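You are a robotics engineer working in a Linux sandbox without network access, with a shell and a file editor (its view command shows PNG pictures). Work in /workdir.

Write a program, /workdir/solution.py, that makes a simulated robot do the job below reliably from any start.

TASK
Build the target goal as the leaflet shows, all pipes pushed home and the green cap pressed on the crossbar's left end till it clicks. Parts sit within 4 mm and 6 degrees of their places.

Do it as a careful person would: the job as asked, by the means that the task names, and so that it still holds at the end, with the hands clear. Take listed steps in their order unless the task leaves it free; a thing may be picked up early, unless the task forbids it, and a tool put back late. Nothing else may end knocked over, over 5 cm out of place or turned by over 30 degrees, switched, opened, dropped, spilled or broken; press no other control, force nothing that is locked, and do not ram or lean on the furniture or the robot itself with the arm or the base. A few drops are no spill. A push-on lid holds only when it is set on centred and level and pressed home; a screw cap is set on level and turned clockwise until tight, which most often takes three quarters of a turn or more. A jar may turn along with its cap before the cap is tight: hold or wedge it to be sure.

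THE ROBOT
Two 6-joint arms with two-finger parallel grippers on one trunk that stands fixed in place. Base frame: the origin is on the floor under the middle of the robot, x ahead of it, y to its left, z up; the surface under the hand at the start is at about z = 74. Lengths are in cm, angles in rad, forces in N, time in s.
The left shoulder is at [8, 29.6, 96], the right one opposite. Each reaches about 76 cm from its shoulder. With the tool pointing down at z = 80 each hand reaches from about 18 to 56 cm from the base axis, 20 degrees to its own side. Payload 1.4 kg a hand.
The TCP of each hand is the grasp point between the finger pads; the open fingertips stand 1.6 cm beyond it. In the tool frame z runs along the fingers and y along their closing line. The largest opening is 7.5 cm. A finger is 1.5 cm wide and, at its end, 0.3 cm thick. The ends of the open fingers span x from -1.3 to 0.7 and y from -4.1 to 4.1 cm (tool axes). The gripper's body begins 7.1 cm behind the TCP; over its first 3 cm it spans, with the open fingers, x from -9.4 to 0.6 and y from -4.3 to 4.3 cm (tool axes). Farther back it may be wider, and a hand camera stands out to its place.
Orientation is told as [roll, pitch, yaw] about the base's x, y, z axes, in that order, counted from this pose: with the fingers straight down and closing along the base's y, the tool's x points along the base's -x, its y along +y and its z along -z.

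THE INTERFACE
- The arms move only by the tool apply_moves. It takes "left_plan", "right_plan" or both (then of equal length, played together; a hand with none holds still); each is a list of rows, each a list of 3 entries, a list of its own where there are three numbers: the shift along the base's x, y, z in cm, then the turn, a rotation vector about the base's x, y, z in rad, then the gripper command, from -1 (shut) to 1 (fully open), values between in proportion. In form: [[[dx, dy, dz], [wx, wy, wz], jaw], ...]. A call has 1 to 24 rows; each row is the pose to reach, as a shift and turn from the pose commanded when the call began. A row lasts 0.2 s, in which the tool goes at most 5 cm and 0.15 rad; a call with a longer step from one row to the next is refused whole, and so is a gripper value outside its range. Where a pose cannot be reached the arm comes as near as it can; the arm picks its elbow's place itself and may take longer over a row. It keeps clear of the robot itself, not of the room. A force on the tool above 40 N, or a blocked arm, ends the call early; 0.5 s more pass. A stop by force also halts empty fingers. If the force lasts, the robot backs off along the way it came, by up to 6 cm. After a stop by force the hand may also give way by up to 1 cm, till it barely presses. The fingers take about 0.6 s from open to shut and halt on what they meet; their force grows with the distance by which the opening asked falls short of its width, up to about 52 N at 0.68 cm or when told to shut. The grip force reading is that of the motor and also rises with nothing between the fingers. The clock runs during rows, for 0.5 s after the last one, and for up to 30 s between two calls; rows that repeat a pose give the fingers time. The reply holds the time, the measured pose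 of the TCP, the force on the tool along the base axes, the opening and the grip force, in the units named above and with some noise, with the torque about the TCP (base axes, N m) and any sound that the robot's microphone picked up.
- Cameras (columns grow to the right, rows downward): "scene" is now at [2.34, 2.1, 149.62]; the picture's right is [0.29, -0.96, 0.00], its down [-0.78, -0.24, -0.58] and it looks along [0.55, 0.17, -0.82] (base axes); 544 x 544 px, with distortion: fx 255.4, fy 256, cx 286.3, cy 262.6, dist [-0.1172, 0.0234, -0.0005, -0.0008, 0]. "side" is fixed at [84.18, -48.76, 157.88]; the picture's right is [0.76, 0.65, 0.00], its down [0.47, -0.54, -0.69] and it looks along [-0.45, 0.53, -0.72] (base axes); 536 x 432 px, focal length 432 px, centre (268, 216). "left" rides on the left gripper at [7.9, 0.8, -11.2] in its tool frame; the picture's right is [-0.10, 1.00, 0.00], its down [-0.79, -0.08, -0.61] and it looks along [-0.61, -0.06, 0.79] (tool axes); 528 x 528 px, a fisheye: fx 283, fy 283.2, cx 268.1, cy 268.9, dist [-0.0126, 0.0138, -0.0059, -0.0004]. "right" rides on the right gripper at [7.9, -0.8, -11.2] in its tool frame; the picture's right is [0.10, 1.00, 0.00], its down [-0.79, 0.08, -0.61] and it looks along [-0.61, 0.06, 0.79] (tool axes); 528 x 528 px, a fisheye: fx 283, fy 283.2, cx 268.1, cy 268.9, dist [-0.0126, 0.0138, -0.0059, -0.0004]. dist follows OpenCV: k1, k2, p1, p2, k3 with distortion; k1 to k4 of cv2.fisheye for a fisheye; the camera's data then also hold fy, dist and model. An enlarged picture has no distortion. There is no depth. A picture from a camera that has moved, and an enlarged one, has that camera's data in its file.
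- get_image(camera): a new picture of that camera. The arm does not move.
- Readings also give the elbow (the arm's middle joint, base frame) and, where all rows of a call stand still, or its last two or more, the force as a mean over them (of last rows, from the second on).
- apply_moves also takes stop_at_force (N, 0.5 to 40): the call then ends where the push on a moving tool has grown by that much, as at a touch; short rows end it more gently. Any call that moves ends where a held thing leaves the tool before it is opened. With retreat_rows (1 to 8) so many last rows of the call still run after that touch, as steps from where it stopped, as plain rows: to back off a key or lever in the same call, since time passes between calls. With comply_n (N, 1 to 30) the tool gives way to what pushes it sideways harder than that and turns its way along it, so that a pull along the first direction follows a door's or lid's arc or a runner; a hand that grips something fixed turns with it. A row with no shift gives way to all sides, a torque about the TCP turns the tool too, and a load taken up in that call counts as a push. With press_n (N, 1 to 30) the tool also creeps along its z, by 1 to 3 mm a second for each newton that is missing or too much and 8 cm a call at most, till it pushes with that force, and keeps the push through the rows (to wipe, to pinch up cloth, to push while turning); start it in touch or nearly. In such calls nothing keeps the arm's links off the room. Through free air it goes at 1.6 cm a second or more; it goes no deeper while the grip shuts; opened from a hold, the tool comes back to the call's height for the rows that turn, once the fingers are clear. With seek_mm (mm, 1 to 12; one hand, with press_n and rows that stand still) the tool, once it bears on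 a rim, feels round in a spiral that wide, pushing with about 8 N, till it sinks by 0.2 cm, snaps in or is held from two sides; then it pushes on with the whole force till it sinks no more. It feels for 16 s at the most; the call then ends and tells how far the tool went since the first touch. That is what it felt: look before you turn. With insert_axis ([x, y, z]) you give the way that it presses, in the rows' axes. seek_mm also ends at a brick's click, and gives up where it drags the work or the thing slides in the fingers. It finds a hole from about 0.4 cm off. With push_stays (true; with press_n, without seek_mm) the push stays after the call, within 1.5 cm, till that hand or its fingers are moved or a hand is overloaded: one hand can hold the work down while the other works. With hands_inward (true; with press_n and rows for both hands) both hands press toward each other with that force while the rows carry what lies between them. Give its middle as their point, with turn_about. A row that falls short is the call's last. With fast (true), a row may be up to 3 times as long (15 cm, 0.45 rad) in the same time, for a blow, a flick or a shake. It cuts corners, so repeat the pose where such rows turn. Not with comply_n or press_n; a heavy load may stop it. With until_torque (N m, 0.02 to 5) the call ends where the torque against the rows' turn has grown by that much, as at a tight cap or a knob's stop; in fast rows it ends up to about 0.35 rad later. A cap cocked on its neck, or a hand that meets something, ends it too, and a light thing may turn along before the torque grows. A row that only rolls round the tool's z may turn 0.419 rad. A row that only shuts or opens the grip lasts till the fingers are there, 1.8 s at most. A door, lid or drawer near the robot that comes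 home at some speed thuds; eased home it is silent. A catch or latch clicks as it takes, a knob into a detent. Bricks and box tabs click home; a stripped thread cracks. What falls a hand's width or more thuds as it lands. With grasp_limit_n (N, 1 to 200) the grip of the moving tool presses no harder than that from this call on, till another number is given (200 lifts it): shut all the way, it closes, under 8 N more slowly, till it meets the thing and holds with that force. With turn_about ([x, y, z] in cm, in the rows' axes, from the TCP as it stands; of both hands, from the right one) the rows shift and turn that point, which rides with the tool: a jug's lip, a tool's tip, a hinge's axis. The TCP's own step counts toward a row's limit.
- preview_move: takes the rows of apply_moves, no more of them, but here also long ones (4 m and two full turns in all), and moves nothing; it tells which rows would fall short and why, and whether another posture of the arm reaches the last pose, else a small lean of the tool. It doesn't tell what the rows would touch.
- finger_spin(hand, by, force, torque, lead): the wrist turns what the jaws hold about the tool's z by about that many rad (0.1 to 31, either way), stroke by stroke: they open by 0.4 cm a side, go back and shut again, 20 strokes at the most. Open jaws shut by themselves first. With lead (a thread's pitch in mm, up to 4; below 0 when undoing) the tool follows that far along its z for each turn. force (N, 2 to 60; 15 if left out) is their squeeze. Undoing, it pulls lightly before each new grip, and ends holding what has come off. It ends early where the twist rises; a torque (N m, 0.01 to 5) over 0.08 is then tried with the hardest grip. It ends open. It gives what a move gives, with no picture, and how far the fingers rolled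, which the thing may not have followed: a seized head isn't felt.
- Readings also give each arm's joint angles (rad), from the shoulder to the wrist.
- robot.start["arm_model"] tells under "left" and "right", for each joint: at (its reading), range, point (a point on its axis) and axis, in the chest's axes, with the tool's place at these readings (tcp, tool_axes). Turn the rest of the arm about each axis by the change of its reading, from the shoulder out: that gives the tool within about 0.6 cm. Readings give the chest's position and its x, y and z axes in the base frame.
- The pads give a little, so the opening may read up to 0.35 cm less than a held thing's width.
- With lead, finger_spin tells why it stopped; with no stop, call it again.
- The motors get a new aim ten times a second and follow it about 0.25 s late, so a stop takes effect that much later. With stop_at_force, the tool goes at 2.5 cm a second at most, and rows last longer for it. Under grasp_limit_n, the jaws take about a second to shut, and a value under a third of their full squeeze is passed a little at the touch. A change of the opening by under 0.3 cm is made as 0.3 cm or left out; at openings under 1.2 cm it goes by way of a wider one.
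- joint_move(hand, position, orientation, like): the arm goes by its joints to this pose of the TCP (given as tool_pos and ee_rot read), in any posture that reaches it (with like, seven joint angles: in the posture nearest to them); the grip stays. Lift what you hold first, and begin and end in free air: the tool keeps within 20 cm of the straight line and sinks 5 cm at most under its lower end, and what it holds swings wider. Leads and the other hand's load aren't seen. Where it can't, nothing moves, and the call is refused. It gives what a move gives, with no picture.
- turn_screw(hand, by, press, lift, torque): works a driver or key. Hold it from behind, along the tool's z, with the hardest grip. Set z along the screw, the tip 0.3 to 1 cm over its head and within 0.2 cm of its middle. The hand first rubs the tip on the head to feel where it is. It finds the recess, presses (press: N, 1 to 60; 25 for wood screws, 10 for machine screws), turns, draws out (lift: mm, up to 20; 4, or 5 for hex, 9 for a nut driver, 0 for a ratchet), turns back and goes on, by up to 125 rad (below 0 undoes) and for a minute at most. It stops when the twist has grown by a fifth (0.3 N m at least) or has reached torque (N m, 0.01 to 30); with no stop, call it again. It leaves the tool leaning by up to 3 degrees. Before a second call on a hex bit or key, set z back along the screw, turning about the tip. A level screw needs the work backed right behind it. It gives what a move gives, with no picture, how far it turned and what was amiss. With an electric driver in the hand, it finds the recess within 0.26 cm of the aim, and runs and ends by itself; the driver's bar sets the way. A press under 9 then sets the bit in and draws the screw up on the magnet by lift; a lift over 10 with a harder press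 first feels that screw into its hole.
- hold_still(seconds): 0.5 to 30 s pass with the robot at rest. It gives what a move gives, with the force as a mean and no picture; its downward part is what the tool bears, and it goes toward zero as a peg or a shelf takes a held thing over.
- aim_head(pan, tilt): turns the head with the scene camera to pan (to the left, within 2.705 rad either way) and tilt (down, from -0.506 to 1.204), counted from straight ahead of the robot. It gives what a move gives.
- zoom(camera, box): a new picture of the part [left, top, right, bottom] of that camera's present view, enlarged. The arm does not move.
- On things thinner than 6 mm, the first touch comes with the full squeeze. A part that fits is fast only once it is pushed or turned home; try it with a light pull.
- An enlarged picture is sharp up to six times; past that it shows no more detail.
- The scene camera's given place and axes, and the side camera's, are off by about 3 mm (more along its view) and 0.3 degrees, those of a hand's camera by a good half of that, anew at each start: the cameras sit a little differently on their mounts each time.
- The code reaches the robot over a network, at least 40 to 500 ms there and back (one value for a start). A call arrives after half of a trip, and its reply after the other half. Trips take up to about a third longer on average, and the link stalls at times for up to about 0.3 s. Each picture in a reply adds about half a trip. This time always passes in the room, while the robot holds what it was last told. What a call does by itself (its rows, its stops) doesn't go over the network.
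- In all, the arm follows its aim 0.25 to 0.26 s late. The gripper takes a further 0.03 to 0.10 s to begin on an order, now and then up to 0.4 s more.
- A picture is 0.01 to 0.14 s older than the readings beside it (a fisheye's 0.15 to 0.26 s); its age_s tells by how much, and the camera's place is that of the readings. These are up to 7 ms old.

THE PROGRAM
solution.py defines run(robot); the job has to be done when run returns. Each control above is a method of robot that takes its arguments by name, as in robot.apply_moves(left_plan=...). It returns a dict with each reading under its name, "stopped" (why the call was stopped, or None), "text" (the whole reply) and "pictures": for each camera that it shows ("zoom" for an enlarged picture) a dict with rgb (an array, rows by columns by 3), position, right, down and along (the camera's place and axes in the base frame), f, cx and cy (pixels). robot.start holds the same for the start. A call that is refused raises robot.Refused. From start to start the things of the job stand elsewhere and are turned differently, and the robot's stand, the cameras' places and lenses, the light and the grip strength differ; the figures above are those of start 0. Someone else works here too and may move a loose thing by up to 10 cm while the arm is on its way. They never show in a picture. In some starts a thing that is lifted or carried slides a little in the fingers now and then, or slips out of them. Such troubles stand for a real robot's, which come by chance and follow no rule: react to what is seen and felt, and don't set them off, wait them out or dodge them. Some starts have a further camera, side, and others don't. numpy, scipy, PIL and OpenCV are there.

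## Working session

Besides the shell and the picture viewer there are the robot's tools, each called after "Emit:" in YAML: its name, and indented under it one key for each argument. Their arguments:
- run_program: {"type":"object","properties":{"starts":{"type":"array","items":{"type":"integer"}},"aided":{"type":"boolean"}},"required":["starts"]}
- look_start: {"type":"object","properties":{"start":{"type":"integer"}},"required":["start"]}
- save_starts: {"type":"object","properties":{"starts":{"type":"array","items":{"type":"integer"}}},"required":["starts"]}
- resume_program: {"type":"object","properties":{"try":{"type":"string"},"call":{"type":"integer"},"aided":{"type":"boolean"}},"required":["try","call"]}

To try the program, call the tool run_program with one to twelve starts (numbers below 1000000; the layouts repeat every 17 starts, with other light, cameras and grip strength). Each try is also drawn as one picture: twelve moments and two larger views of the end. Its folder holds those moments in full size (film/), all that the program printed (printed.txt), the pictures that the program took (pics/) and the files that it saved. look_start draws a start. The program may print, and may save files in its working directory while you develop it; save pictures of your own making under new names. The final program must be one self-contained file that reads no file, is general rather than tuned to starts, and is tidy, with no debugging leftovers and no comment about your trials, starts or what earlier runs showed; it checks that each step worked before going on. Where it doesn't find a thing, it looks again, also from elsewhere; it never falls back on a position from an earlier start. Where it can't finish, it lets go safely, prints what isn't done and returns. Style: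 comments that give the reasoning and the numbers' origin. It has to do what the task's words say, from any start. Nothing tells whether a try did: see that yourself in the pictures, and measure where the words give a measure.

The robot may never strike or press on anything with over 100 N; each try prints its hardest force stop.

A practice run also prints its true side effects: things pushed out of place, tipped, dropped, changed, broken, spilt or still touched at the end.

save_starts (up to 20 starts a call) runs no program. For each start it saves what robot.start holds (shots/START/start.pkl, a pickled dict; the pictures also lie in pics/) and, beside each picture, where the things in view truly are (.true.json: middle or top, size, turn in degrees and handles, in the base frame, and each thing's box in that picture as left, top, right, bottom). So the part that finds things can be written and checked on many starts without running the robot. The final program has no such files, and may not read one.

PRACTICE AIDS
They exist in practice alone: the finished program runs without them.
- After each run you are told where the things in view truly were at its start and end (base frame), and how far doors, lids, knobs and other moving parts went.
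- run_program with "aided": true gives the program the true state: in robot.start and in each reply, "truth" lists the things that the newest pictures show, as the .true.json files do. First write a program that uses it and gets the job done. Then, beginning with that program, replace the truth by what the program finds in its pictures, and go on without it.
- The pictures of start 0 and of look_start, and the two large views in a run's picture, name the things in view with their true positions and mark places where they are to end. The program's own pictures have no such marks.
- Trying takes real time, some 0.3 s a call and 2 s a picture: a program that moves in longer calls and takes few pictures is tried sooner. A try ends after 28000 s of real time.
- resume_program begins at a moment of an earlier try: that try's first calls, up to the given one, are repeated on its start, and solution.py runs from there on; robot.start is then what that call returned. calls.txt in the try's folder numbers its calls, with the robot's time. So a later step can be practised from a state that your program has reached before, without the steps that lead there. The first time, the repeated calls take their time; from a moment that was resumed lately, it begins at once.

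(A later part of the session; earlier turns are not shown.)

```bash
cd /workdir && cat src/40_vision.py src/45_kinematics.py
```

```text
# ======================================================================================
# Pictures, and fitting the parts' edges to them.
# ======================================================================================

# Hue (middle and half width, degrees) and least saturation of the kit's colours.
HUES = {"red": (0, 13, 0.5), "orange": (20, 10, 0.66), "yellow": (51, 12, 0.68),
        "green": (120, 56, 0.25), "blue": (222, 25, 0.36)}
# The share of a part's edge points that fit a picture: of all, and in the worst direction.
Fit = namedtuple("Fit", "share worst")
FITS = 0.42                  # a wrong pose seldom gets this share, a right one nearly always
BINS = 8                     # edge directions told apart in the coarse search


def ramp(value, low, high):
    return np.clip((value - low) / (high - low), 0, 1)


def sample(image, uv):
    """Bilinear values of an image at a 2-d array of places."""
    return cv2.remap(image, uv.astype(np.float32), None, cv2.INTER_LINEAR,
                     borderMode=cv2.BORDER_REPLICATE)


def camera_pose(picture):
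    axes = np.array([picture["right"], picture["down"], picture["along"]]).T
    return pose(picture["position"], Rotation.from_matrix(axes).as_matrix())


def white_balance(picture):
    """Gains that undo a camera's colour cast: the palest things in sight are white or grey."""
    pixels = np.asarray(picture["rgb"], float).reshape(-1, 3)
    pixels = pixels[pixels.max(axis=1) < 248]
    paleness = pixels.min(axis=1)
    white = np.median(pixels[paleness >= np.quantile(paleness, 0.97)], axis=0)
    return np.clip(white.mean() / white, 0.88, 1.14)


class Lens:
    """The projection of one picture."""

    def __init__(self, picture):
        self.f = np.array([picture["f"], picture.get("fy") or picture["f"]])
        self.c = np.array([picture["cx"], picture["cy"]]) - 0.5   # to pixel indices
        self.dist, self.fisheye = picture.get("dist"), picture.get("model") == "fisheye"
        self.size = np.array(picture["rgb"].shape[1::-1])

    def project(self, points):
        """Pixels of points given in the camera's axes; far outside for those behind it."""
        xy, z = points[..., :2], points[..., 2:]
        if self.fisheye:
            r = norm(xy, axis=-1, keepdims=True) + 1e-9
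            angle = np.arctan2(r, z)
            bent = angle * np.polyval([*self.dist[::-1], 1], np.minimum(angle, 1.4) ** 2)
            return xy / r * bent * self.f + self.c
        xy = np.where(z > 0.1, xy / np.maximum(z, 0.1), 50.0)
        if self.dist is not None:
            k1, k2, p1, p2, k3 = self.dist
            x, y = xy[..., :1], xy[..., 1:]
            rr = np.minimum(x * x + y * y, 3.0)
            xy = (xy * (1 + rr * (k1 + rr * (k2 + rr * k3)) + 2 * (p1 * y + p2 * x))
                  + rr * np.array([p2, p1]))
        return xy * self.f + self.c

    def shows(self, uv, margin=3):
        inside = np.all((uv > margin) & (uv < self.size - 1 - margin), axis=-1)
        if self.fisheye:     # the lens leaves the picture's corners black
            inside &= norm(uv - self.c, axis=-1) < 0.56 * self.size[0] - margin
        return inside


class View(Lens):
    """A picture, the node of the camera that took it, and maps of its edges and colours."""

    def __init__(self, picture, camera, balance=(1, 1, 1)):
        super().__init__(picture)
        self.camera = camera
        self.rgb = np.asarray(picture["rgb"], np.float32) * np.float32(balance)
        self.smooth = cv2.GaussianBlur(self.rgb, (0, 0), 0.9)
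        self.gx = cv2.Scharr(self.smooth, cv2.CV_32F, 1, 0, scale=1 / 32)
        self.gy = cv2.Scharr(self.smooth, cv2.CV_32F, 0, 1, scale=1 / 32)
        # Most of a picture is plain, so a low quantile of the slope measures the grain.
        self.grain = max(0.25, float(np.quantile(np.hypot(self.gx, self.gy)[::3, ::3], 0.35)))
        # A grey table may pass for white or black, but a part is still lighter or darker than it.
        self.shades = {"white": np.log(self.smooth.min(axis=2) + 20), "black": -np.log(self.smooth.max(axis=2) + 20)}
        self._colours, self._distances = {}, None

    def pixels(self, points):
        return self.project(apply(inv(self.camera.pose), points))

    def index(self, uv):
        """Indices of the nearest pixels in the flattened picture."""
        uv = np.clip(uv + 0.5, 0, self.size - 1).astype(np.int32)
        return uv[..., 1] * self.size[0] + uv[..., 0]

    def colour(self, name):
        """How well each pixel suits a colour of the kit, from 0 to 1."""
        if name not in self._colours:
            hue, sat, val = cv2.split(cv2.cvtColor(self.smooth / 255, cv2.COLOR_RGB2HSV))
            if name == "white":
                like = ramp(-sat, -0.36, -0.22) * ramp(val, 0.22, 0.42)
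            elif name == "black":
                like = ramp(-val, -0.46, -0.32) * ramp(-sat * val, -0.19, -0.11)
            else:
                middle, width, least = HUES[name]
                off = np.abs((hue - middle + 180) % 360 - 180)
                least = least - 0.15 * ramp(val, 0.93, 1)        # glare washes colours out
                like = ramp(width - off, -3, 2) * ramp(sat - least, -0.08, 0.04) * ramp(sat * val, 0.04, 0.1)
            self._colours[name] = like.astype(np.float32)
        return self._colours[name]

    def distances(self):
        """For each edge direction, the distance of each pixel from such an edge."""
        if self._distances is None:
            strongest = np.argmax(self.gx ** 2 + self.gy ** 2, axis=2)[..., None]
            gx, gy = (np.take_along_axis(g, strongest, 2)[..., 0] for g in (self.gx, self.gy))
            low = 1.2 + 1.5 * self.grain
            edge = cv2.Canny(np.int16(gx * 50), np.int16(gy * 50), low * 50, low * 100, L2gradient=True) > 0
            angle = np.arctan2(gy, gx) * BINS / np.pi
            self._distances = np.array([
                cv2.distanceTransform(
                    np.uint8(~(edge & (np.abs((angle - k + BINS / 2) % BINS - BINS / 2) < 1))),
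                    cv2.DIST_L2, 3) for k in range(BINS)])
        return self._distances


def hidden(points, eye, blockers):
    """Which points are hidden by any of the blockers, each (pose, solids, growth)."""
    result = np.zeros(len(points), bool)
    rays = unit(points - eye)
    for T, solids, grow in blockers:
        back = inv(T)
        local, local_eye, local_rays = apply(back, points), apply(back, eye), rays @ T[:3, :3]
        for solid in solids:
            to = solid.centre - local_eye
            near = (to @ to - (local_rays @ to) ** 2 < (solid.reach + abs(grow) * 2) ** 2) & ~result
            if near.any():
                result[near] = solid.hides(local[near], local_eye, grow)
    return result


class Edges:
    """Points along the edges of a part that a view should show, some pixels apart."""

    def __init__(self, view, part, blockers=(), T=None, spacing=5.0):
        T = part.pose if T is None else T
        eye = view.camera.pose[:3, 3]
        local_eye = apply(inv(T), eye)
        self.view, self.part = view, part
        columns = [[], [], [], [], []]
        for solid in part.solids:
            if solid.colour:
                step = spacing * max(norm(solid.centre - local_eye) - solid.reach / 2, 5) / view.f[0]
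                for points, tangent, out, outline in solid.edges(local_eye, step):
                    n = len(points)
                    values = (points, np.broadcast_to(tangent, (n, 3)), np.broadcast_to(out, (n, 3)),
                              np.broadcast_to(outline, n), np.full(n, solid.colour))
                    for column, value in zip(columns, values):
                        column.append(value)
        columns = [np.concatenate(column) for column in columns]
        points = apply(T, columns[0])
        keep = view.shows(view.pixels(points))
        keep[keep] = ~hidden(points[keep], eye, [(T, part.solids, -0.02), *blockers])
        self.points, self.tangents, self.outward, self.outline, self.colours = (c[keep] for c in columns)
        self.project(T)

    def __len__(self):
        return len(self.points)

    def project(self, T):
        """Sets the points' pixels, normals, and pixel motion per motion of the part."""
        to_camera = inv(self.view.camera.pose) @ T
        points = apply(to_camera, self.points)
        self.uv = self.view.project(points)
        slope = np.stack([self.view.project(points + 1e-3 * axis) - self.uv
                          for axis in to_camera[:3, :3].T], axis=2) * 1e3
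        along = unit(np.einsum("nij,nj->ni", slope, self.tangents))
        normal = along[:, ::-1] * [1, -1]
        outward = np.einsum("nij,nj,ni->n", slope, self.outward, normal)
        self.normal = normal * np.where(outward < 0, -1, 1)[:, None]
        self.flow = np.concatenate([slope, np.cross(self.points[:, None], slope)], axis=2)

    def motion(self):
        """How the part moves against the camera, in its own axes, with each unknown."""
        return adjoint(inv(self.part.pose)) @ (self.part.motion() - self.view.camera.motion())

    def colour_at(self, depth):
        """How well the picture suits the part's colour that many pixels inside each edge."""
        like = np.zeros(len(self))
        for name in set(self.colours):
            pick = self.colours == name
            like[pick] = sample(self.view.colour(name), (self.uv - depth * self.normal)[None, pick])[0]
        return like

    def match(self, reach):
        """Offset along its normal of each point's likeliest edge, and a weight from 0 to 1."""
        view, rows = self.view, np.arange(len(self))
        offsets = np.arange(-np.ceil(reach) - 1, np.ceil(reach) + 2)
        tangent = self.normal[:, ::-1] * [1, -1]
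        line = self.uv[:, None] + offsets[None, :, None] * self.normal[:, None]
        gx, gy = (sum(sample(g, line + k * tangent[:, None]) for k in (-1.2, 0, 1.2)) / 3
                  for g in (view.gx, view.gy))
        nx, ny = self.normal[:, 0, None, None], self.normal[:, 1, None, None]
        rise = gx * nx + gy * ny
        across, along = norm(rise, axis=2), norm(gx * ny - gy * nx, axis=2)
        before, here, after = across[:, :-2], across[:, 1:-1], across[:, 2:]
        floor = 0.6 + 2.0 * view.grain
        good = (here >= before) & (here > after) & (here > floor) & (along[:, 1:-1] < 0.45 * here)
        # A black part's outline can only get lighter outward.
        good &= ~((self.outline & (self.colours == "black"))[:, None] & (rise[:, 1:-1].sum(axis=2) < -12))
        strength = good * here / (here + 3 * floor)
        best = np.argmax(strength * np.sqrt(here) * np.exp(-(offsets[1:-1] / reach) ** 2), axis=1)
        a, b, c = before[rows, best], here[rows, best], after[rows, best]
        peak = np.clip((a - c) / np.minimum(2 * (a - 2 * b + c), -1e-6), -0.5, 0.5)
        return offsets[1:-1][best] + peak, strength[rows, best]

    def contrast(self, uv, depth, pick):
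        """For each row of trial pixels, how clearly (0 to 1) the part's colour ends at each picked point."""
        inside, outside = (self.view.index(uv + k * depth * self.normal[pick]) for k in (-1, 1))
        result = np.zeros(inside.shape)
        for name in set(self.colours[pick]):
            some, like = self.colours[pick] == name, self.view.colour(name).ravel()
            shade = self.view.shades.get(name, like).ravel()
            result[:, some] = like[inside[:, some]] * ramp(shade[inside[:, some]] - shade[outside[:, some]], 0.05, 0.3)
        return result

    def misfit(self, uv, reach, pick):
        """Mean cost of the picked points for each row of trial pixels: 0 if edges and colours suit."""
        view, normal, index = self.view, self.normal[pick], self.view.index
        bins = np.round(np.arctan2(normal[:, 1], normal[:, 0]) * BINS / np.pi).astype(np.int32) % BINS
        cost = np.minimum(view.distances().ravel()[index(uv) + bins * view.size.prod()] / reach, 1)
        for name in set(self.colours[pick]):
            rim = (self.colours[pick] == name) & self.outline[pick]
            like = view.colour(name).ravel()
            cost[:, rim] += 0.6 * (1 - like[index(uv[:, rim] - 3 * normal[rim])])
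            if name != "white":
                cost[:, rim] += 0.3 * like[index(uv[:, rim] + 3 * normal[rim])]
        return cost.mean(axis=1)


def coarse_step(belief, edge_sets, rng):
    """Searches the poses that the belief allows for the one whose edges suit the picture
    best, by narrowing a cloud of random trials, and returns the step to it."""
    total = sum(len(e) for e in edge_sets)
    picks = [rng.permutation(len(e))[:max(8, 200 * len(e) // total)] for e in edge_sets]
    flow = np.concatenate([(e.flow[k] @ e.motion()).reshape(-1, len(belief.P))
                           for e, k in zip(edge_sets, picks)])
    variance, axes = np.linalg.eigh(belief.P)
    root = axes * np.sqrt(np.maximum(variance, 0))
    variance, axes = np.linalg.eigh((flow @ root).T @ (flow @ root) / (len(flow) / 2))
    sway = np.sqrt(variance[variance > 1.0])         # pixels per standard deviation
    if len(sway) == 0 or sway.max() < 2:
        return np.zeros(len(belief.P))
    basis = root @ axes[:, variance > 1.0]
    moves = np.float32(flow @ basis)
    reach = np.clip(sway.max() / 3, 3, 14)
    trials = rng.normal(size=(int(np.clip(200 * sway.max(), 600, 5000)), len(sway))) * 1.4
    trials[0] = 0
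    while True:
        shifts = (np.float32(trials) @ moves.T).reshape(len(trials), -1, 2)
        cost, start = 0.004 * np.sum(trials ** 2, axis=1), 0
        for e, k in zip(edge_sets, picks):
            uv = np.float32(e.uv[k]) + shifts[:, start:start + len(k)]
            cost += e.misfit(uv, reach, k) * len(k) / shifts.shape[1]
            start += len(k)
        best = trials[np.argsort(cost)[:30]]
        if reach < 2.2:
            return basis @ best[0]
        reach *= 0.75
        scatter = rng.normal(size=(600, len(sway))) * np.minimum(0.6 * reach / sway, 0.7)
        trials = np.vstack([best, np.repeat(best, 20, axis=0) + scatter])


def refine(belief, edge_sets, prior, step, reaches):
    """Iterated Kalman update from the edges found near the predicted ones."""
    P = prior[0]
    for reach in reaches:
        belief.restore(prior, step)
        blocks = []
        for e in edge_sets:
            e.project(e.part.pose)
            offset, weight = e.match(reach)
            # Blur and glare make a part look evenly fatter or thinner: a seventh unknown.
            J = np.c_[np.einsum("nij,ni->nj", e.flow, e.normal), e.outline]
            blocks.append((J, offset, weight, e.motion()))
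        G = np.vstack([block[3] for block in blocks])
        GP = G @ P
        S, start = GP @ G.T, G @ step
        change = np.zeros((len(blocks), 7))
        for width in (2 * reach, reach, max(0.6 * reach, 1.5)):
            info, pull, fat = np.zeros_like(S), np.zeros(len(S)), []
            for i, ((J, offset, weight, _), e) in enumerate(zip(blocks, edge_sets)):
                k = slice(6 * i, 6 * i + 6)
                w = weight * np.maximum(1 - ((offset - J @ change[i]) / width) ** 2, 0) ** 2
                H, g = J.T @ (J * w[:, None]), J.T @ (w * offset)
                H[6, 6] += 1 / 0.4 ** 2
                fat.append((g[6] / H[6, 6], H[6, :6] / H[6, 6]))
                H, g = H[:6, :6] - np.outer(H[:6, 6], fat[-1][1]), g[:6] - H[:6, 6] * fat[-1][0]
                # However many points fit, the model is good to 0.1 mm and 0.1 degree only.
                A = adjoint(shift(e.points.mean(axis=0)))
                damp = inv(np.eye(6) + H @ A @ np.diag(sigmas(0.01, 0.1 * DEG) ** 2) @ A.T)
                info[k, k], pull[k] = damp @ H, damp @ (g + H @ start[k])
            gain = inv(np.eye(len(S)) + info @ S)
            change[:, :6] = (S @ gain @ pull - start).reshape(-1, 6)
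            change[:, 6] = [a - b @ c[:6] for (a, b), c in zip(fat, change)]
        step = GP.T @ gain @ pull
    belief.restore(prior, step)
    shrink = GP.T @ gain @ info @ GP
    belief.P = P - (shrink + shrink.T) / 2
    return step


def worst_side(scores, normals):
    """The lowest mean score among the sides of an outline. A pipe's long sides fit wherever it
    is along its axis, so its ends have to be judged on their own."""
    sides = np.maximum(normals @ ROUND[::2, :2, 0].T, 0) ** 4
    return np.min((scores @ sides + 0.5) / (sides.sum(axis=0) + 1), axis=-1)


def agreement(edges):
    """How well a part lies on edges of the right colour."""
    edges.project(edges.part.pose)
    offset, weight = edges.match(2.5)
    coloured = np.maximum(edges.colour_at(2.0), edges.colour_at(4.0)) > 0.3
    fits = (weight > 0) & (np.abs(offset) < 1.2 + edges.view.f[0] / 1500) & (coloured | ~edges.outline)
    counts = np.where(edges.outline, 1.0, 0.4)       # creases are often too faint to see
    return Fit(np.average(fits, weights=counts), worst_side(fits[edges.outline], edges.normal[edges.outline]))


def fit(belief, view, parts, blockers, rng):
    """Updates the belief from the edges of these parts in a view, leaving out those that fit
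    badly. Returns the Fit of each part in sight."""
    def trace():
        around = blockers()
        sets = [Edges(view, part, [b[1:] for b in around if b[0] is not part]) for part in parts]
        return [e for e in sets if len(e) >= 10]

    prior, shares = belief.save(), {}
    while sets := trace():
        step = coarse_step(belief, sets, rng)
        for reaches in ((5, 3.5), (2.5, 2)):
            belief.restore(prior, step)
            sets = trace() or sets
            step = refine(belief, sets, prior, step, reaches)
        shares.update({e.part: agreement(e) for e in sets})
        parts = [e.part for e in sets if shares[e.part].share > FITS]
        if len(parts) == len(sets):
            break
        belief.restore(prior)
    return shares


# ======================================================================================
# The arms' kinematics, for arrays of postures at once. The link lengths are those of
# robot.start["arm_model"].
# ======================================================================================

JOINTS = [0, 1, 3, 4, 5, 6]          # the third of the seven listed joints is a dummy
SHOULDER_OUT, UPPER_ARM, FOREARM, WRIST_LINK = 2.0, 26.4, np.array([24.5, 0, 6.0]), 7.4
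WRIST = np.array([-4.4, 0, -16.63])  # where the last two axes cross, in the tool frame
DOWN = np.diag([-1.0, 1.0, -1.0])    # tool axes with the fingers straight down
AHEAD = rot(-Y * np.pi / 2) @ DOWN   # and with the fingers straight ahead


def tool_axes(yaw=0.0, pitch=0.0):
    """A positive pitch swings the fingers from straight down to ahead."""
    return spin(Z, yaw) @ spin(-Y, pitch) @ DOWN


class Chain:
    def __init__(self, model, chest):
        self.base = chest + np.array([*model["point"][0][:2], model["point"][1][2]])
        self.side = np.sign(self.base[1])
        self.low, self.high = np.array(model["range"])[JOINTS].T
        # A straight elbow and a wrist bent square steer badly, so both are left out.
        self.low[2], self.low[4], self.high[4] = 0.4, 0.2, np.pi - 0.2

    def links(self, q):
        """The tool's pose, and a point on each joint's axis with its direction."""
        q = np.moveaxis(q, -1, 0)
        plane = spin(Z, -self.side * q[0])
        fore = plane @ spin(Y, q[1] + q[2] - np.pi / 2)
        link = fore @ spin(Y, q[3])
        palm = link @ spin(Z, self.side * (q[4] - np.pi / 2))
        R = palm @ spin(X, -self.side * q[5]) @ AHEAD
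        shoulder = self.base + plane[..., 0] * SHOULDER_OUT
        elbow = shoulder + (plane @ spin(Y, q[1]))[..., 2] * UPPER_ARM
        knuckle = elbow + fore @ FOREARM
        wrist = knuckle + link[..., 0] * WRIST_LINK
        points = [self.base + 0 * wrist, shoulder, elbow, knuckle, wrist, wrist]
        axes = [-self.side * plane[..., 2], *[plane[..., 1]] * 3,
                self.side * link[..., 2], -self.side * palm[..., 0]]
        return pose(wrist - R @ WRIST, R), np.stack(points, -2), np.stack(axes, -2)

    def forward(self, q):
        return self.links(q)[0]

    def inverse(self, T):
        """Joint angles, elbow up, for a tool pose. Out of reach, the elbow comes out straight."""
        R = T[..., :3, :3]
        x, y, z = np.moveaxis(T[..., :3, 3] + R @ WRIST - self.base, -1, 0)
        yaw = np.arctan2(y, x)
        M = spin(Z, -yaw) @ R @ AHEAD.T
        dip = np.arctan2(-M[..., 2, 0], M[..., 0, 0])
        out, up = np.hypot(x, y) - SHOULDER_OUT - WRIST_LINK * np.cos(dip), z + WRIST_LINK * np.sin(dip)
        a, b = UPPER_ARM, norm(FOREARM)
        bend = np.arccos(np.clip((out ** 2 + up ** 2 - a * a - b * b) / (2 * a * b), -1, 1))
        shoulder = np.arctan2(out, up) - np.arctan2(b * np.sin(bend), a + b * np.cos(bend))
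        elbow = bend + np.arctan2(FOREARM[2], FOREARM[0])
        return np.stack([-self.side * yaw, shoulder, elbow, dip - shoulder - elbow + np.pi / 2,
                         np.pi / 2 + self.side * np.arcsin(np.clip(M[..., 1, 0], -1, 1)),
                         self.side * np.arctan2(M[..., 1, 2], M[..., 1, 1])], -1)

    def leeway(self, q):
        """How far the joint nearest to a limit is from it."""
        return np.minimum(q - self.low, self.high - q).min(axis=-1)

    def weight(self, q):
        """Torque of the arm's weight about each joint (N m), from rough masses (kg)."""
        T, points, axes = self.links(q)
        masses = ((1.4, (points[1] + points[2]) / 2, 1), (1.0, (points[2] + points[3]) / 2, 2),
                  (0.4, points[3], 2), (0.4, points[4] + 4 * self.side * axes[4], 3),
                  (1.0, apply(T, (-4.4, 0, -11)), 5))
        return sum(0.098 * kg * np.sum(np.cross(Z, at - points) * axes, axis=1) * (np.arange(6) <= last)
                   for kg, at, last in masses)

    def limbs(self, q):
        """Rods (end, end, radius) that enclose the arm as far as the wrist."""
        _, points, axes = self.links(q)
        _, shoulder, elbow, knuckle, wrist, _ = np.moveaxis(points, -2, 0)
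        crook = elbow + 0.2 * (knuckle - elbow + np.cross(knuckle - elbow, axes[..., 1, :]))
        motor = wrist + 6.0 * self.side * axes[..., 4, :]
        return [(shoulder, elbow, 4.8), (elbow, crook, 4.8), (crook, knuckle, 3.8),
                (knuckle, motor, 4.0), (motor, wrist, 3.8)]
```

```bash
cd /workdir && cat src/50_arm.py src/60_room.py
```

```text
# ======================================================================================
# The arms. Each joint is a soft spring with dry friction, so the program keeps its own
# account of the joint angles that it has commanded, and leads each joint by its friction.
# ======================================================================================

STIFFNESS = np.array([80, 80, 80, 10, 10, 10.0])     # N m per rad, from pushes on the table
# Friction makes a moving joint trail its command: rad at no load, and more per N m of weight.
FRICTION = np.array([[8.9, 7.5, 8.0, 12.7, 15.0, 16.0], [0, 1.75, 1.32, 8.5, 20, 0]]) / 1000
DROOP = np.array([0, -0.31, -0.39, -0.8, -10, 0]) / 1000     # rad per N m, whichever way it goes
SCATTER = np.array([2.1, 3.4, 5.0, 3.6, 2.4, 2.5]) / 1000   # of where a moved joint comes to rest
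PLAY = np.array([0.145, 0.045, 0.01, 0.055, 0.075, 0.065]) * DEG   # between motor and link
LEVERS = np.array([45, 45, 35, 24, 20, 12.0])        # about how far a rad moves the hand
WANDER = sigmas(0.07, 0.12 * DEG)    # what the model of an arm's errors leaves unexplained
FULL_OPENING = 7.5


class Setback(Exception):
    """A move or step did not work out; it may on another try."""


class Arm(Chain):
    """Where a hand truly is. `value` holds the arm's errors, which the filter learns: a small
    motion each of base and tool, and for each joint an offset, a gain, its sag and its play."""

    def __init__(self, belief, start, name):
        model = start["arm_model"][name]
        super().__init__(model, np.array(start["chest position"]))
        self.belief, self.name = belief, name
        self.command = self.motors = self.first = np.array(model["at"])[JOINTS]
        self.adrift = False              # a stop has changed the command to something unknown
        self.slack = np.zeros(6)         # where each motor is in its play, from -1 to 1
        self.sticking = np.zeros((2, 6))     # friction met lately beyond the model's, down and up
        self.value = np.vstack([np.zeros((5, 6)), -PLAY])
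        self.slot = belief.add(self, np.r_[sigmas(0.4, 0.012), sigmas(0.3, 0.02),
                                           np.repeat([0.03, 0.008, 0.004, 0.0005], 6)])
        self.hand = Node(belief, np.eye(4), WANDER, self)
        mount = inv(self.forward(self.motors)) @ camera_pose(start["pictures"][name])
        self.camera = Node(belief, mount, sigmas(0.17, 0.17 * DEG), self.hand)
        self.palm = palm_shape(mount)
        self.palm_skin = skin_of(self.palm, 2.5)
        self.outline = np.vstack([self.palm[0].corners, self.palm[-1].b, 1.6 * Z])
        self.jaw = FULL_OPENING          # the opening asked for
        self.part, self.width = None, 0.0    # what it holds, and how wide that is
        self.anchor = self.motors        # the posture in which it took hold
        self._pose = None, None
        self.read(start)

    @staticmethod
    def moved(value, step):
        return value + step.reshape(6, 6)

    def causes(self, q, slack):
        return np.array([np.ones(6), q - self.first, self.weight(q), slack])

    def read(self, reply):
        motors = np.array(reply[self.name + "_joint angles"])[JOINTS]
        change, self.motors = motors - self.motors, motors
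        self.slack = np.clip(self.slack + change / PLAY, -1, 1)
        self.present_causes = self.causes(motors, self.slack)
        self.opening = reply[self.name + "_opening"]
        self.force = np.array(reply.get(self.name + "_mean force", reply[self.name + "_force"]))
        if change.any():
            self.hand.fade(np.exp(-0.04 - 2 * norm(change)), WANDER)
            self.sticking *= np.exp(-2 * norm(change))

    @property
    def q(self):
        """The true angles of the links."""
        return self.motors + np.sum(self.present_causes * self.value[2:], axis=0)

    def motors_for(self, q, slack):
        return q - np.sum(self.causes(q + self.motors - self.q, slack) * self.value[2:], axis=0)

    def _errors(self):
        base, tool = self.value[:2]
        return shift(base[:3]) @ turn(base[3:], self.base), pose(tool[:3], rot(tool[3:]))

    @property
    def pose(self):
        key = self.value.tobytes() + self.present_causes.tobytes()
        if self._pose[0] != key:
            base, tool = self._errors()
            self._pose = key, base @ self.forward(self.q) @ tool
        return self._pose[1]

    def tool_at(self, q):
        base, tool = self._errors()
        return base @ self.forward(q) @ tool @ self.hand.value

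    def posture_for(self, T):
        base, tool = self._errors()
        return self.inverse(inv(base) @ T @ inv(tool @ self.hand.value))

    def twists(self, q, about):
        """Shift of a point of the hand, and its turn, per turn of each joint."""
        _, points, axes = self.links(q)
        return np.concatenate([np.cross(axes, about - points), axes], -1).swapaxes(-1, -2)

    def motion(self):
        G, twists = np.zeros((6, len(self.belief.P))), self.twists(self.q, np.zeros(3))
        G[:, self.slot] = np.hstack([adjoint(shift(self.base)), adjoint(self.pose),
                                     *(twists * cause for cause in self.present_causes)])
        return G

    def bodies(self, q=None):
        """The gripper and the limbs, each as a pose and solids."""
        q = self.q if q is None else q
        limbs = [Tube(a - unit(b - a) * r * 0.8, b + unit(b - a) * r * 0.8, r) for a, b, r in self.limbs(q)]
        return [(self.tool_at(q), self.palm + fingers_shape(round(self.opening, 1))), (np.eye(4), limbs)]

    def holds(self):
        """Whether the fingers have stopped at the width of the part; the pads give a little."""
        return abs(self.opening + 0.1 - self.width) < 0.45

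    def aim(self, motors, way=0):
        """The command that takes joints to these readings going up (1) or down (-1), or holds them (0)."""
        weight = self.weight(motors)
        friction = FRICTION[0] + FRICTION[1] * np.abs(weight) + np.where(way < 0, *self.sticking)
        return motors + DROOP * weight + way * friction

    def strain(self, q, force, at):
        """What to add to the commands so that the hand pushes with this force at a point."""
        return force @ self.twists(q, at)[..., :3, :] / 100 / STIFFNESS


class Rig:
    """The robot: both arms, and the calls that move them."""

    def __init__(self, robot):
        self.robot, self.belief = robot, Belief()
        self.left, self.right = self.arms = [Arm(self.belief, robot.start, n) for n in ("left", "right")]
        self.sounds = []

    def other(self, arm):
        return self.right if arm is self.left else self.left

    def read(self, reply):
        for arm in self.arms:
            arm.read(reply)
        self.sounds += [word for word in ("click", "thud") if word in reply["text"]]
        return reply

    def send(self, commands, **options):
        """Plays joint commands, equally many for each arm named, as rows of tool poses."""
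        plans = {arm: np.vstack([arm.command, rows]) for arm, rows in commands.items()}
        steps = [[gap(A, B) for A, B in itertools.pairwise(arm.forward(rows))] for arm, rows in plans.items()]
        pieces = (np.array(steps) / (4.4, 0.13)).max(axis=(0, 2)).astype(int) + 1   # a row's limits
        for arm, rows in plans.items():
            plans[arm] = np.vstack([np.linspace(a, b, n + 1)[1:] for a, b, n in zip(rows, rows[1:], pieces)])
        for first in range(0, pieces.sum(), 24):
            arguments = {}
            for arm, rows in plans.items():
                start, rows = arm.forward(arm.command), rows[first:first + 24]
                arguments[arm.name + "_plan"] = [
                    [(T[:3, 3] - start[:3, 3]).tolist(), rotvec(T[:3, :3] @ start[:3, :3].T).tolist(),
                     float(2 * arm.jaw / FULL_OPENING - 1)] for T in arm.forward(rows)]
                arm.command = rows[-1]
            reply = self.read(self.robot.apply_moves(**arguments, **options))
            if reply["stopped"] or "out of reach" in reply["text"]:
                for arm in plans:
                    arm.command, arm.adrift = arm.motors, True
                raise Setback(reply["stopped"] or "the arm fell short")

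    def follow(self, arm, postures):
        """Moves through link postures, a row each, and leaves the joints without strain."""
        postures = np.atleast_2d(postures)
        steps = np.diff(np.vstack([arm.q, postures]), axis=0)
        ways = np.sign(steps) * (np.abs(steps) > 1e-4)
        slack, rows = arm.slack, [arm.aim(arm.motors, 0.7 * ways[0])]
        for q, way in zip(postures, ways):
            slack = np.where(way == 0, slack, way)
            motors = arm.motors_for(q, slack)
            rows.append(arm.aim(motors, way))
        before = arm.motors
        self.send({arm: rows + [rows[-1], arm.aim(motors)]})
        # A joint that stuck, or fell short by more than chance, is led farther next time.
        short = (motors - arm.motors) * way
        short *= np.abs(short) / (np.abs(short) + 2 * SCATTER) + 0.5 * (np.abs(arm.motors - before) < 0.0015)
        arm.sticking = np.clip(arm.sticking + short * [way < 0, way > 0], -FRICTION[0], 2 * FRICTION[0])

    def glide(self, arm, goal, step=1.5):
        """Moves the tool along a straight line, by `step` a row."""
        start = arm.hand.pose
        length, angle = gap(start, goal)
        n = int(max(length / step, angle / 0.08)) + 1
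        postures = arm.posture_for(np.array([between(start, goal, (k + 1) / n) for k in range(n)]))
        if arm.leeway(postures).min() < min(0, arm.leeway(arm.q)):
            raise Setback("a straight move is out of reach")
        self.follow(arm, postures)

    def grip(self, arm, opening, squeeze=200):
        arm.jaw = min(opening, FULL_OPENING)
        self.send({arm: [arm.aim(arm.motors)] * 5}, grasp_limit_n=squeeze)

    def resync(self, arm):
        """Makes the command known again after a stop: joint_move sets it outright."""
        T = arm.forward(arm.motors)
        angles = Rotation.from_matrix(T[:3, :3] @ DOWN).as_euler("xyz")
        like = np.insert(arm.motors, 2, 0)
        command = arm.motors
        self.read(self.robot.joint_move(hand=arm.name, position=T[:3, 3].tolist(),
                                        orientation=angles.tolist(), like=like.tolist()))
        arm.command, arm.adrift = command, False


# ======================================================================================
# The room: where things are, as the cameras tell it.
# ======================================================================================

ROBOT_BODY = [box((-20, 15.5), (-46, 46), (0, 88)), Tube((0, 0, 80), (0, 0, 160), 4)]   # platform, mast
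PLACES = np.array(list(itertools.product(range(14, 96), range(-72, 73), [0.0])))    # all within reach


class Room(Rig):
    def __init__(self, robot):
        super().__init__(robot)
        pictures = robot.start["pictures"]
        self.rng = np.random.default_rng(0)
        self.head = Node(self.belief, camera_pose(pictures["scene"]), np.zeros(6))
        self.scene = Node(self.belief, np.eye(4), sigmas((0.3, 0.3, 0.5), 0.3 * DEG), self.head)
        self.cameras = {"scene": self.scene, "left": self.left.camera, "right": self.right.camera}
        self.lenses = {name: Lens(pictures[name]) for name in self.cameras}
        self.balances = {name: white_balance(pictures[name]) for name in self.cameras}
        self.parts = [Part(self.belief, name, kind) for name, kind in kit()]
        self.frame, self.leaflet = self.parts[:2]
        self.frame.fitted = True
        self.supports = {}       # each part's cradles or holder, which stay when it is taken

    @property
    def known(self):
        return [part for part in self.parts if part.known and (self.frame.known or not part.fitted)]

    @property
    def stands(self):
        return [stand for stands in self.supports.values() for stand in stands]

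    def blockers(self, camera):
        """All that can hide something from a camera: (owner, pose, solids, growth)."""
        result = [(part, part.pose, part.solids, 0.03) for part in self.known]
        result += [(None, *fixed, 0) for fixed in self.stands + [(np.eye(4), ROBOT_BODY[:1])]]
        for arm in self.arms:
            gripper, limbs = arm.bodies()
            result += [(arm, *gripper, 0.3), (arm, *limbs, 0.5)]
            if camera is arm.camera:     # a camera doesn't hide anything from itself
                result[-2] = arm, gripper[0], gripper[1][:3] + gripper[1][5:], 0.25
        return result

    def snap(self, name, points=None, margin=1.0):
        """A new view from a camera, enlarged to the points and so many cm around them."""
        camera, lens = self.cameras[name], self.lenses[name]
        half = np.inf
        if points is not None:
            local = apply(inv(camera.pose), points)
            uv = lens.project(local)
            inside = lens.shows(uv)
            if inside.any():
                low, high = uv[inside].min(axis=0), uv[inside].max(axis=0)
                half = (high - low).max() / 2 + margin * lens.f[0] / norm(local, axis=1).mean()
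        if half > 0.27 * lens.size[0]:
            picture = self.robot.get_image(camera=name)["pictures"][name]
        else:
            half = int(max(half, lens.size[0] / 12))     # sharp up to six times
            u, v = np.clip((low + high) / 2, half, lens.size - half).astype(int).tolist()
            picture = self.robot.zoom(camera=name, box=[u - half, v - half, u + half, v + half])["pictures"]["zoom"]
        if name == "scene":
            self.head.value = camera_pose(picture)
        return View(picture, camera, self.balances[name])

    def study(self, view, parts=None):
        """Fits known parts to a view; returns the Fit of each one in sight."""
        parts = self.known if parts is None else parts
        parts = [p for p in parts if view.shows(view.pixels(apply(p.pose, p.skin))).any()]
        return fit(self.belief, view, parts, lambda: self.blockers(view.camera), self.rng)

    def visible(self, camera, points, ignore=()):
        """Which points nothing hides from a camera."""
        return ~hidden(points, camera.pose[:3, 3], [b[1:] for b in self.blockers(camera) if b[0] not in ignore])

    def in_sight(self, view, part):
        """The share of a part that a view shows."""
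        points = apply(part.pose, part.skin)
        return np.mean(view.shows(view.pixels(points)) & self.visible(view.camera, points, [part]))

    def locate(self, view, part, shift_by, turn_by, axes):
        """Fits a part to a view after it may have shifted so much, or now and then much more.
        Tells whether nothing speaks against its being there."""
        self.study(view, [other for other in self.known if other is not part])
        saved, trials = self.belief.save(), []
        for scale in (1, 6):
            self.belief.restore(saved)
            part.loosen(np.multiply(shift_by, scale), np.multiply(turn_by, scale * DEG), axes)
            result = self.study(view, [part]).get(part, Fit(1, 1))
            if result.share > FITS:
                trials.append((sum(result) - scale / 30, self.belief.save()))
                if result.share > 0.6 and result.worst > 0.25:
                    break
        self.belief.restore(max(trials, key=first)[1] if trials else saved)
        return bool(trials)

    def guesses(self, view, part, rest):
        """Tries a part that rests this way at all places and turns. Returns the poses that suit
        a view best, each with its cost."""
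        places = PLACES
        lying_pipe = part.round and part.colour == "white" and rest[2, 2] < 0.5
        support = (TABLE + TRAY) / 2 if part.kind.grasps else TABLE
        height = CRADLE if lying_pipe else support - apply(rest, part.skin)[:, 2].min()
        pivot = apply(rest, part.solids[0].centre)
        rest, marks = shift((*-pivot[:2], height)) @ rest, places + Z * (pivot[2] + height)
        uv = view.pixels(marks)
        keep = view.shows(uv)
        if not keep.any():
            return []
        scale = view.f[0] / norm(marks[keep].mean(axis=0) - view.camera.pose[:3, 3])     # pixels per cm
        middle = places[np.argmin(norm(uv - view.size / 2, axis=1))]
        keep &= sample(cv2.dilate(view.colour(part.colour), np.ones((int(1.5 * scale),) * 2)), uv[None])[0] > 0.5
        places = places[keep][self.visible(view.camera, marks[keep])]
        cells = [places[(places // 20 == cell).all(axis=1)] for cell in np.unique(places // 20, axis=0)]
        turns = 1 if part.round and abs(rest[2, 2]) > 0.5 else int(12 + 6 * norm(apply(rest, part.skin)[:, :2], axis=1).max())
        trials = []
        for T in pose(R=spin(Z, np.arange(turns) * 2 * np.pi / turns)) @ rest:
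            edges = Edges(view, part, T=shift(middle) @ T, spacing=scale * part.reach / 12)
            pick = self.rng.permutation(np.flatnonzero(edges.outline))[:60]
            for cell in cells if len(pick) else []:
                edges.project(shift(cell.mean(axis=0)) @ T)
                uv = view.pixels(cell[:, None] + apply(T, edges.points[pick]))
                contrast = edges.contrast(uv, 0.6 * scale, pick)
                costs = edges.misfit(uv, scale, pick) - contrast.mean(axis=1) - worst_side(contrast, edges.normal[pick]) / 2
                trials += [(costs[k], shift(cell[k]) @ T) for k in np.argsort(costs)[:8]]
        best = []
        for cost, T in sorted(trials, key=first)[:400]:
            alike = [gap(B @ shift(part.middle), T @ shift(part.middle)) for _, B in best]
            if len(best) < 6 and not any(distance < 2.5 and angle < 1.2 for distance, angle in alike):
                best.append((cost, T))
        return best

    def suppose(self, part, T, view):
        """Puts a part near a pose and fits it to a view; returns how convincing that is, 0 to 1."""
        # The frame stands on the table, a part there or on a tray, and a lost one may lie aslant.
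        height, tilt = (0.08, 0) if not part.kind.grasps else (0.9, 0.1) if part.hints else (0.3, 0.01)
        part.place(T)
        part.loosen((0.6, 0.6, height), (tilt, tilt, 0.6 / part.reach), shift(part.centre))
        part.known = True
        self.note_support(part)
        result = self.study(view, [part]).get(part, Fit(0, 0))
        edges = Edges(view, part, [b[1:] for b in self.blockers(view.camera) if b[0] is not part], spacing=3)
        rim = edges.outline
        others = [p for p in self.known if p is not part and not (p.fitted and part.hints)]
        if result.share <= FITS or rim.sum() < 10 or any(part.pierces(p) or p.pierces(part) for p in others):
            return 0
        contrast = edges.contrast(edges.uv[None, rim], 3, rim)[0]
        seen = self.in_sight(view, part)
        return (np.mean([*result, contrast.mean(), worst_side(contrast, edges.normal[rim])])
                * min(0.4 + seen, 0.85 + 0.15 * seen))

    def search(self, part, views):
        """Looks for a part in some views, and marks it as known if it is found."""
        rests = part.kind.rests if part.hints else part.kind.rests[:1]
        guesses = sorted([(*guess, view) for view in views for rest in rests
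                          for guess in self.guesses(view, part, rest)], key=first)
        guesses = guesses[:10] + [(0, T, view) for T in part.hints for view in views]
        saved, supports, trials = self.belief.save(), self.supports.copy(), []
        for _, T, view in guesses:
            score = self.suppose(part, T, view)
            far = min((norm(T[:3, 3] - hint[:3, 3]) for hint in part.hints), default=0)
            trials.append((score - min(far / 400, 0.1), part.pose, view))
            self.belief.restore(saved)
            part.known, self.supports = False, supports.copy()
        score, *best = max(trials, key=first, default=[0])
        part.known = score > 0.35 and self.suppose(part, *best) > 0

    def note_support(self, part):
        """Cradles and holders look just like the tray, so their places follow from the parts'."""
        T = part.pose
        if part.hints:
            return
        if "target" in part.name:
            self.supports[part] = [(pose(T[:3, 3] * (1, 1, 0), rot(Z * heading(T[:3, 0]))), holder_shape())]
        elif part.round and part.colour == "white":
            inset = 4.2 if part.name == "crossbar" else 2.0
            self.supports[part] = [(pose(apply(T, Z * at) * (1, 1, 0), rot(Z * heading(T[:3, 2]))), cradle_shape())
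                                   for at in (inset, 2 * part.middle[2] - inset)]
```

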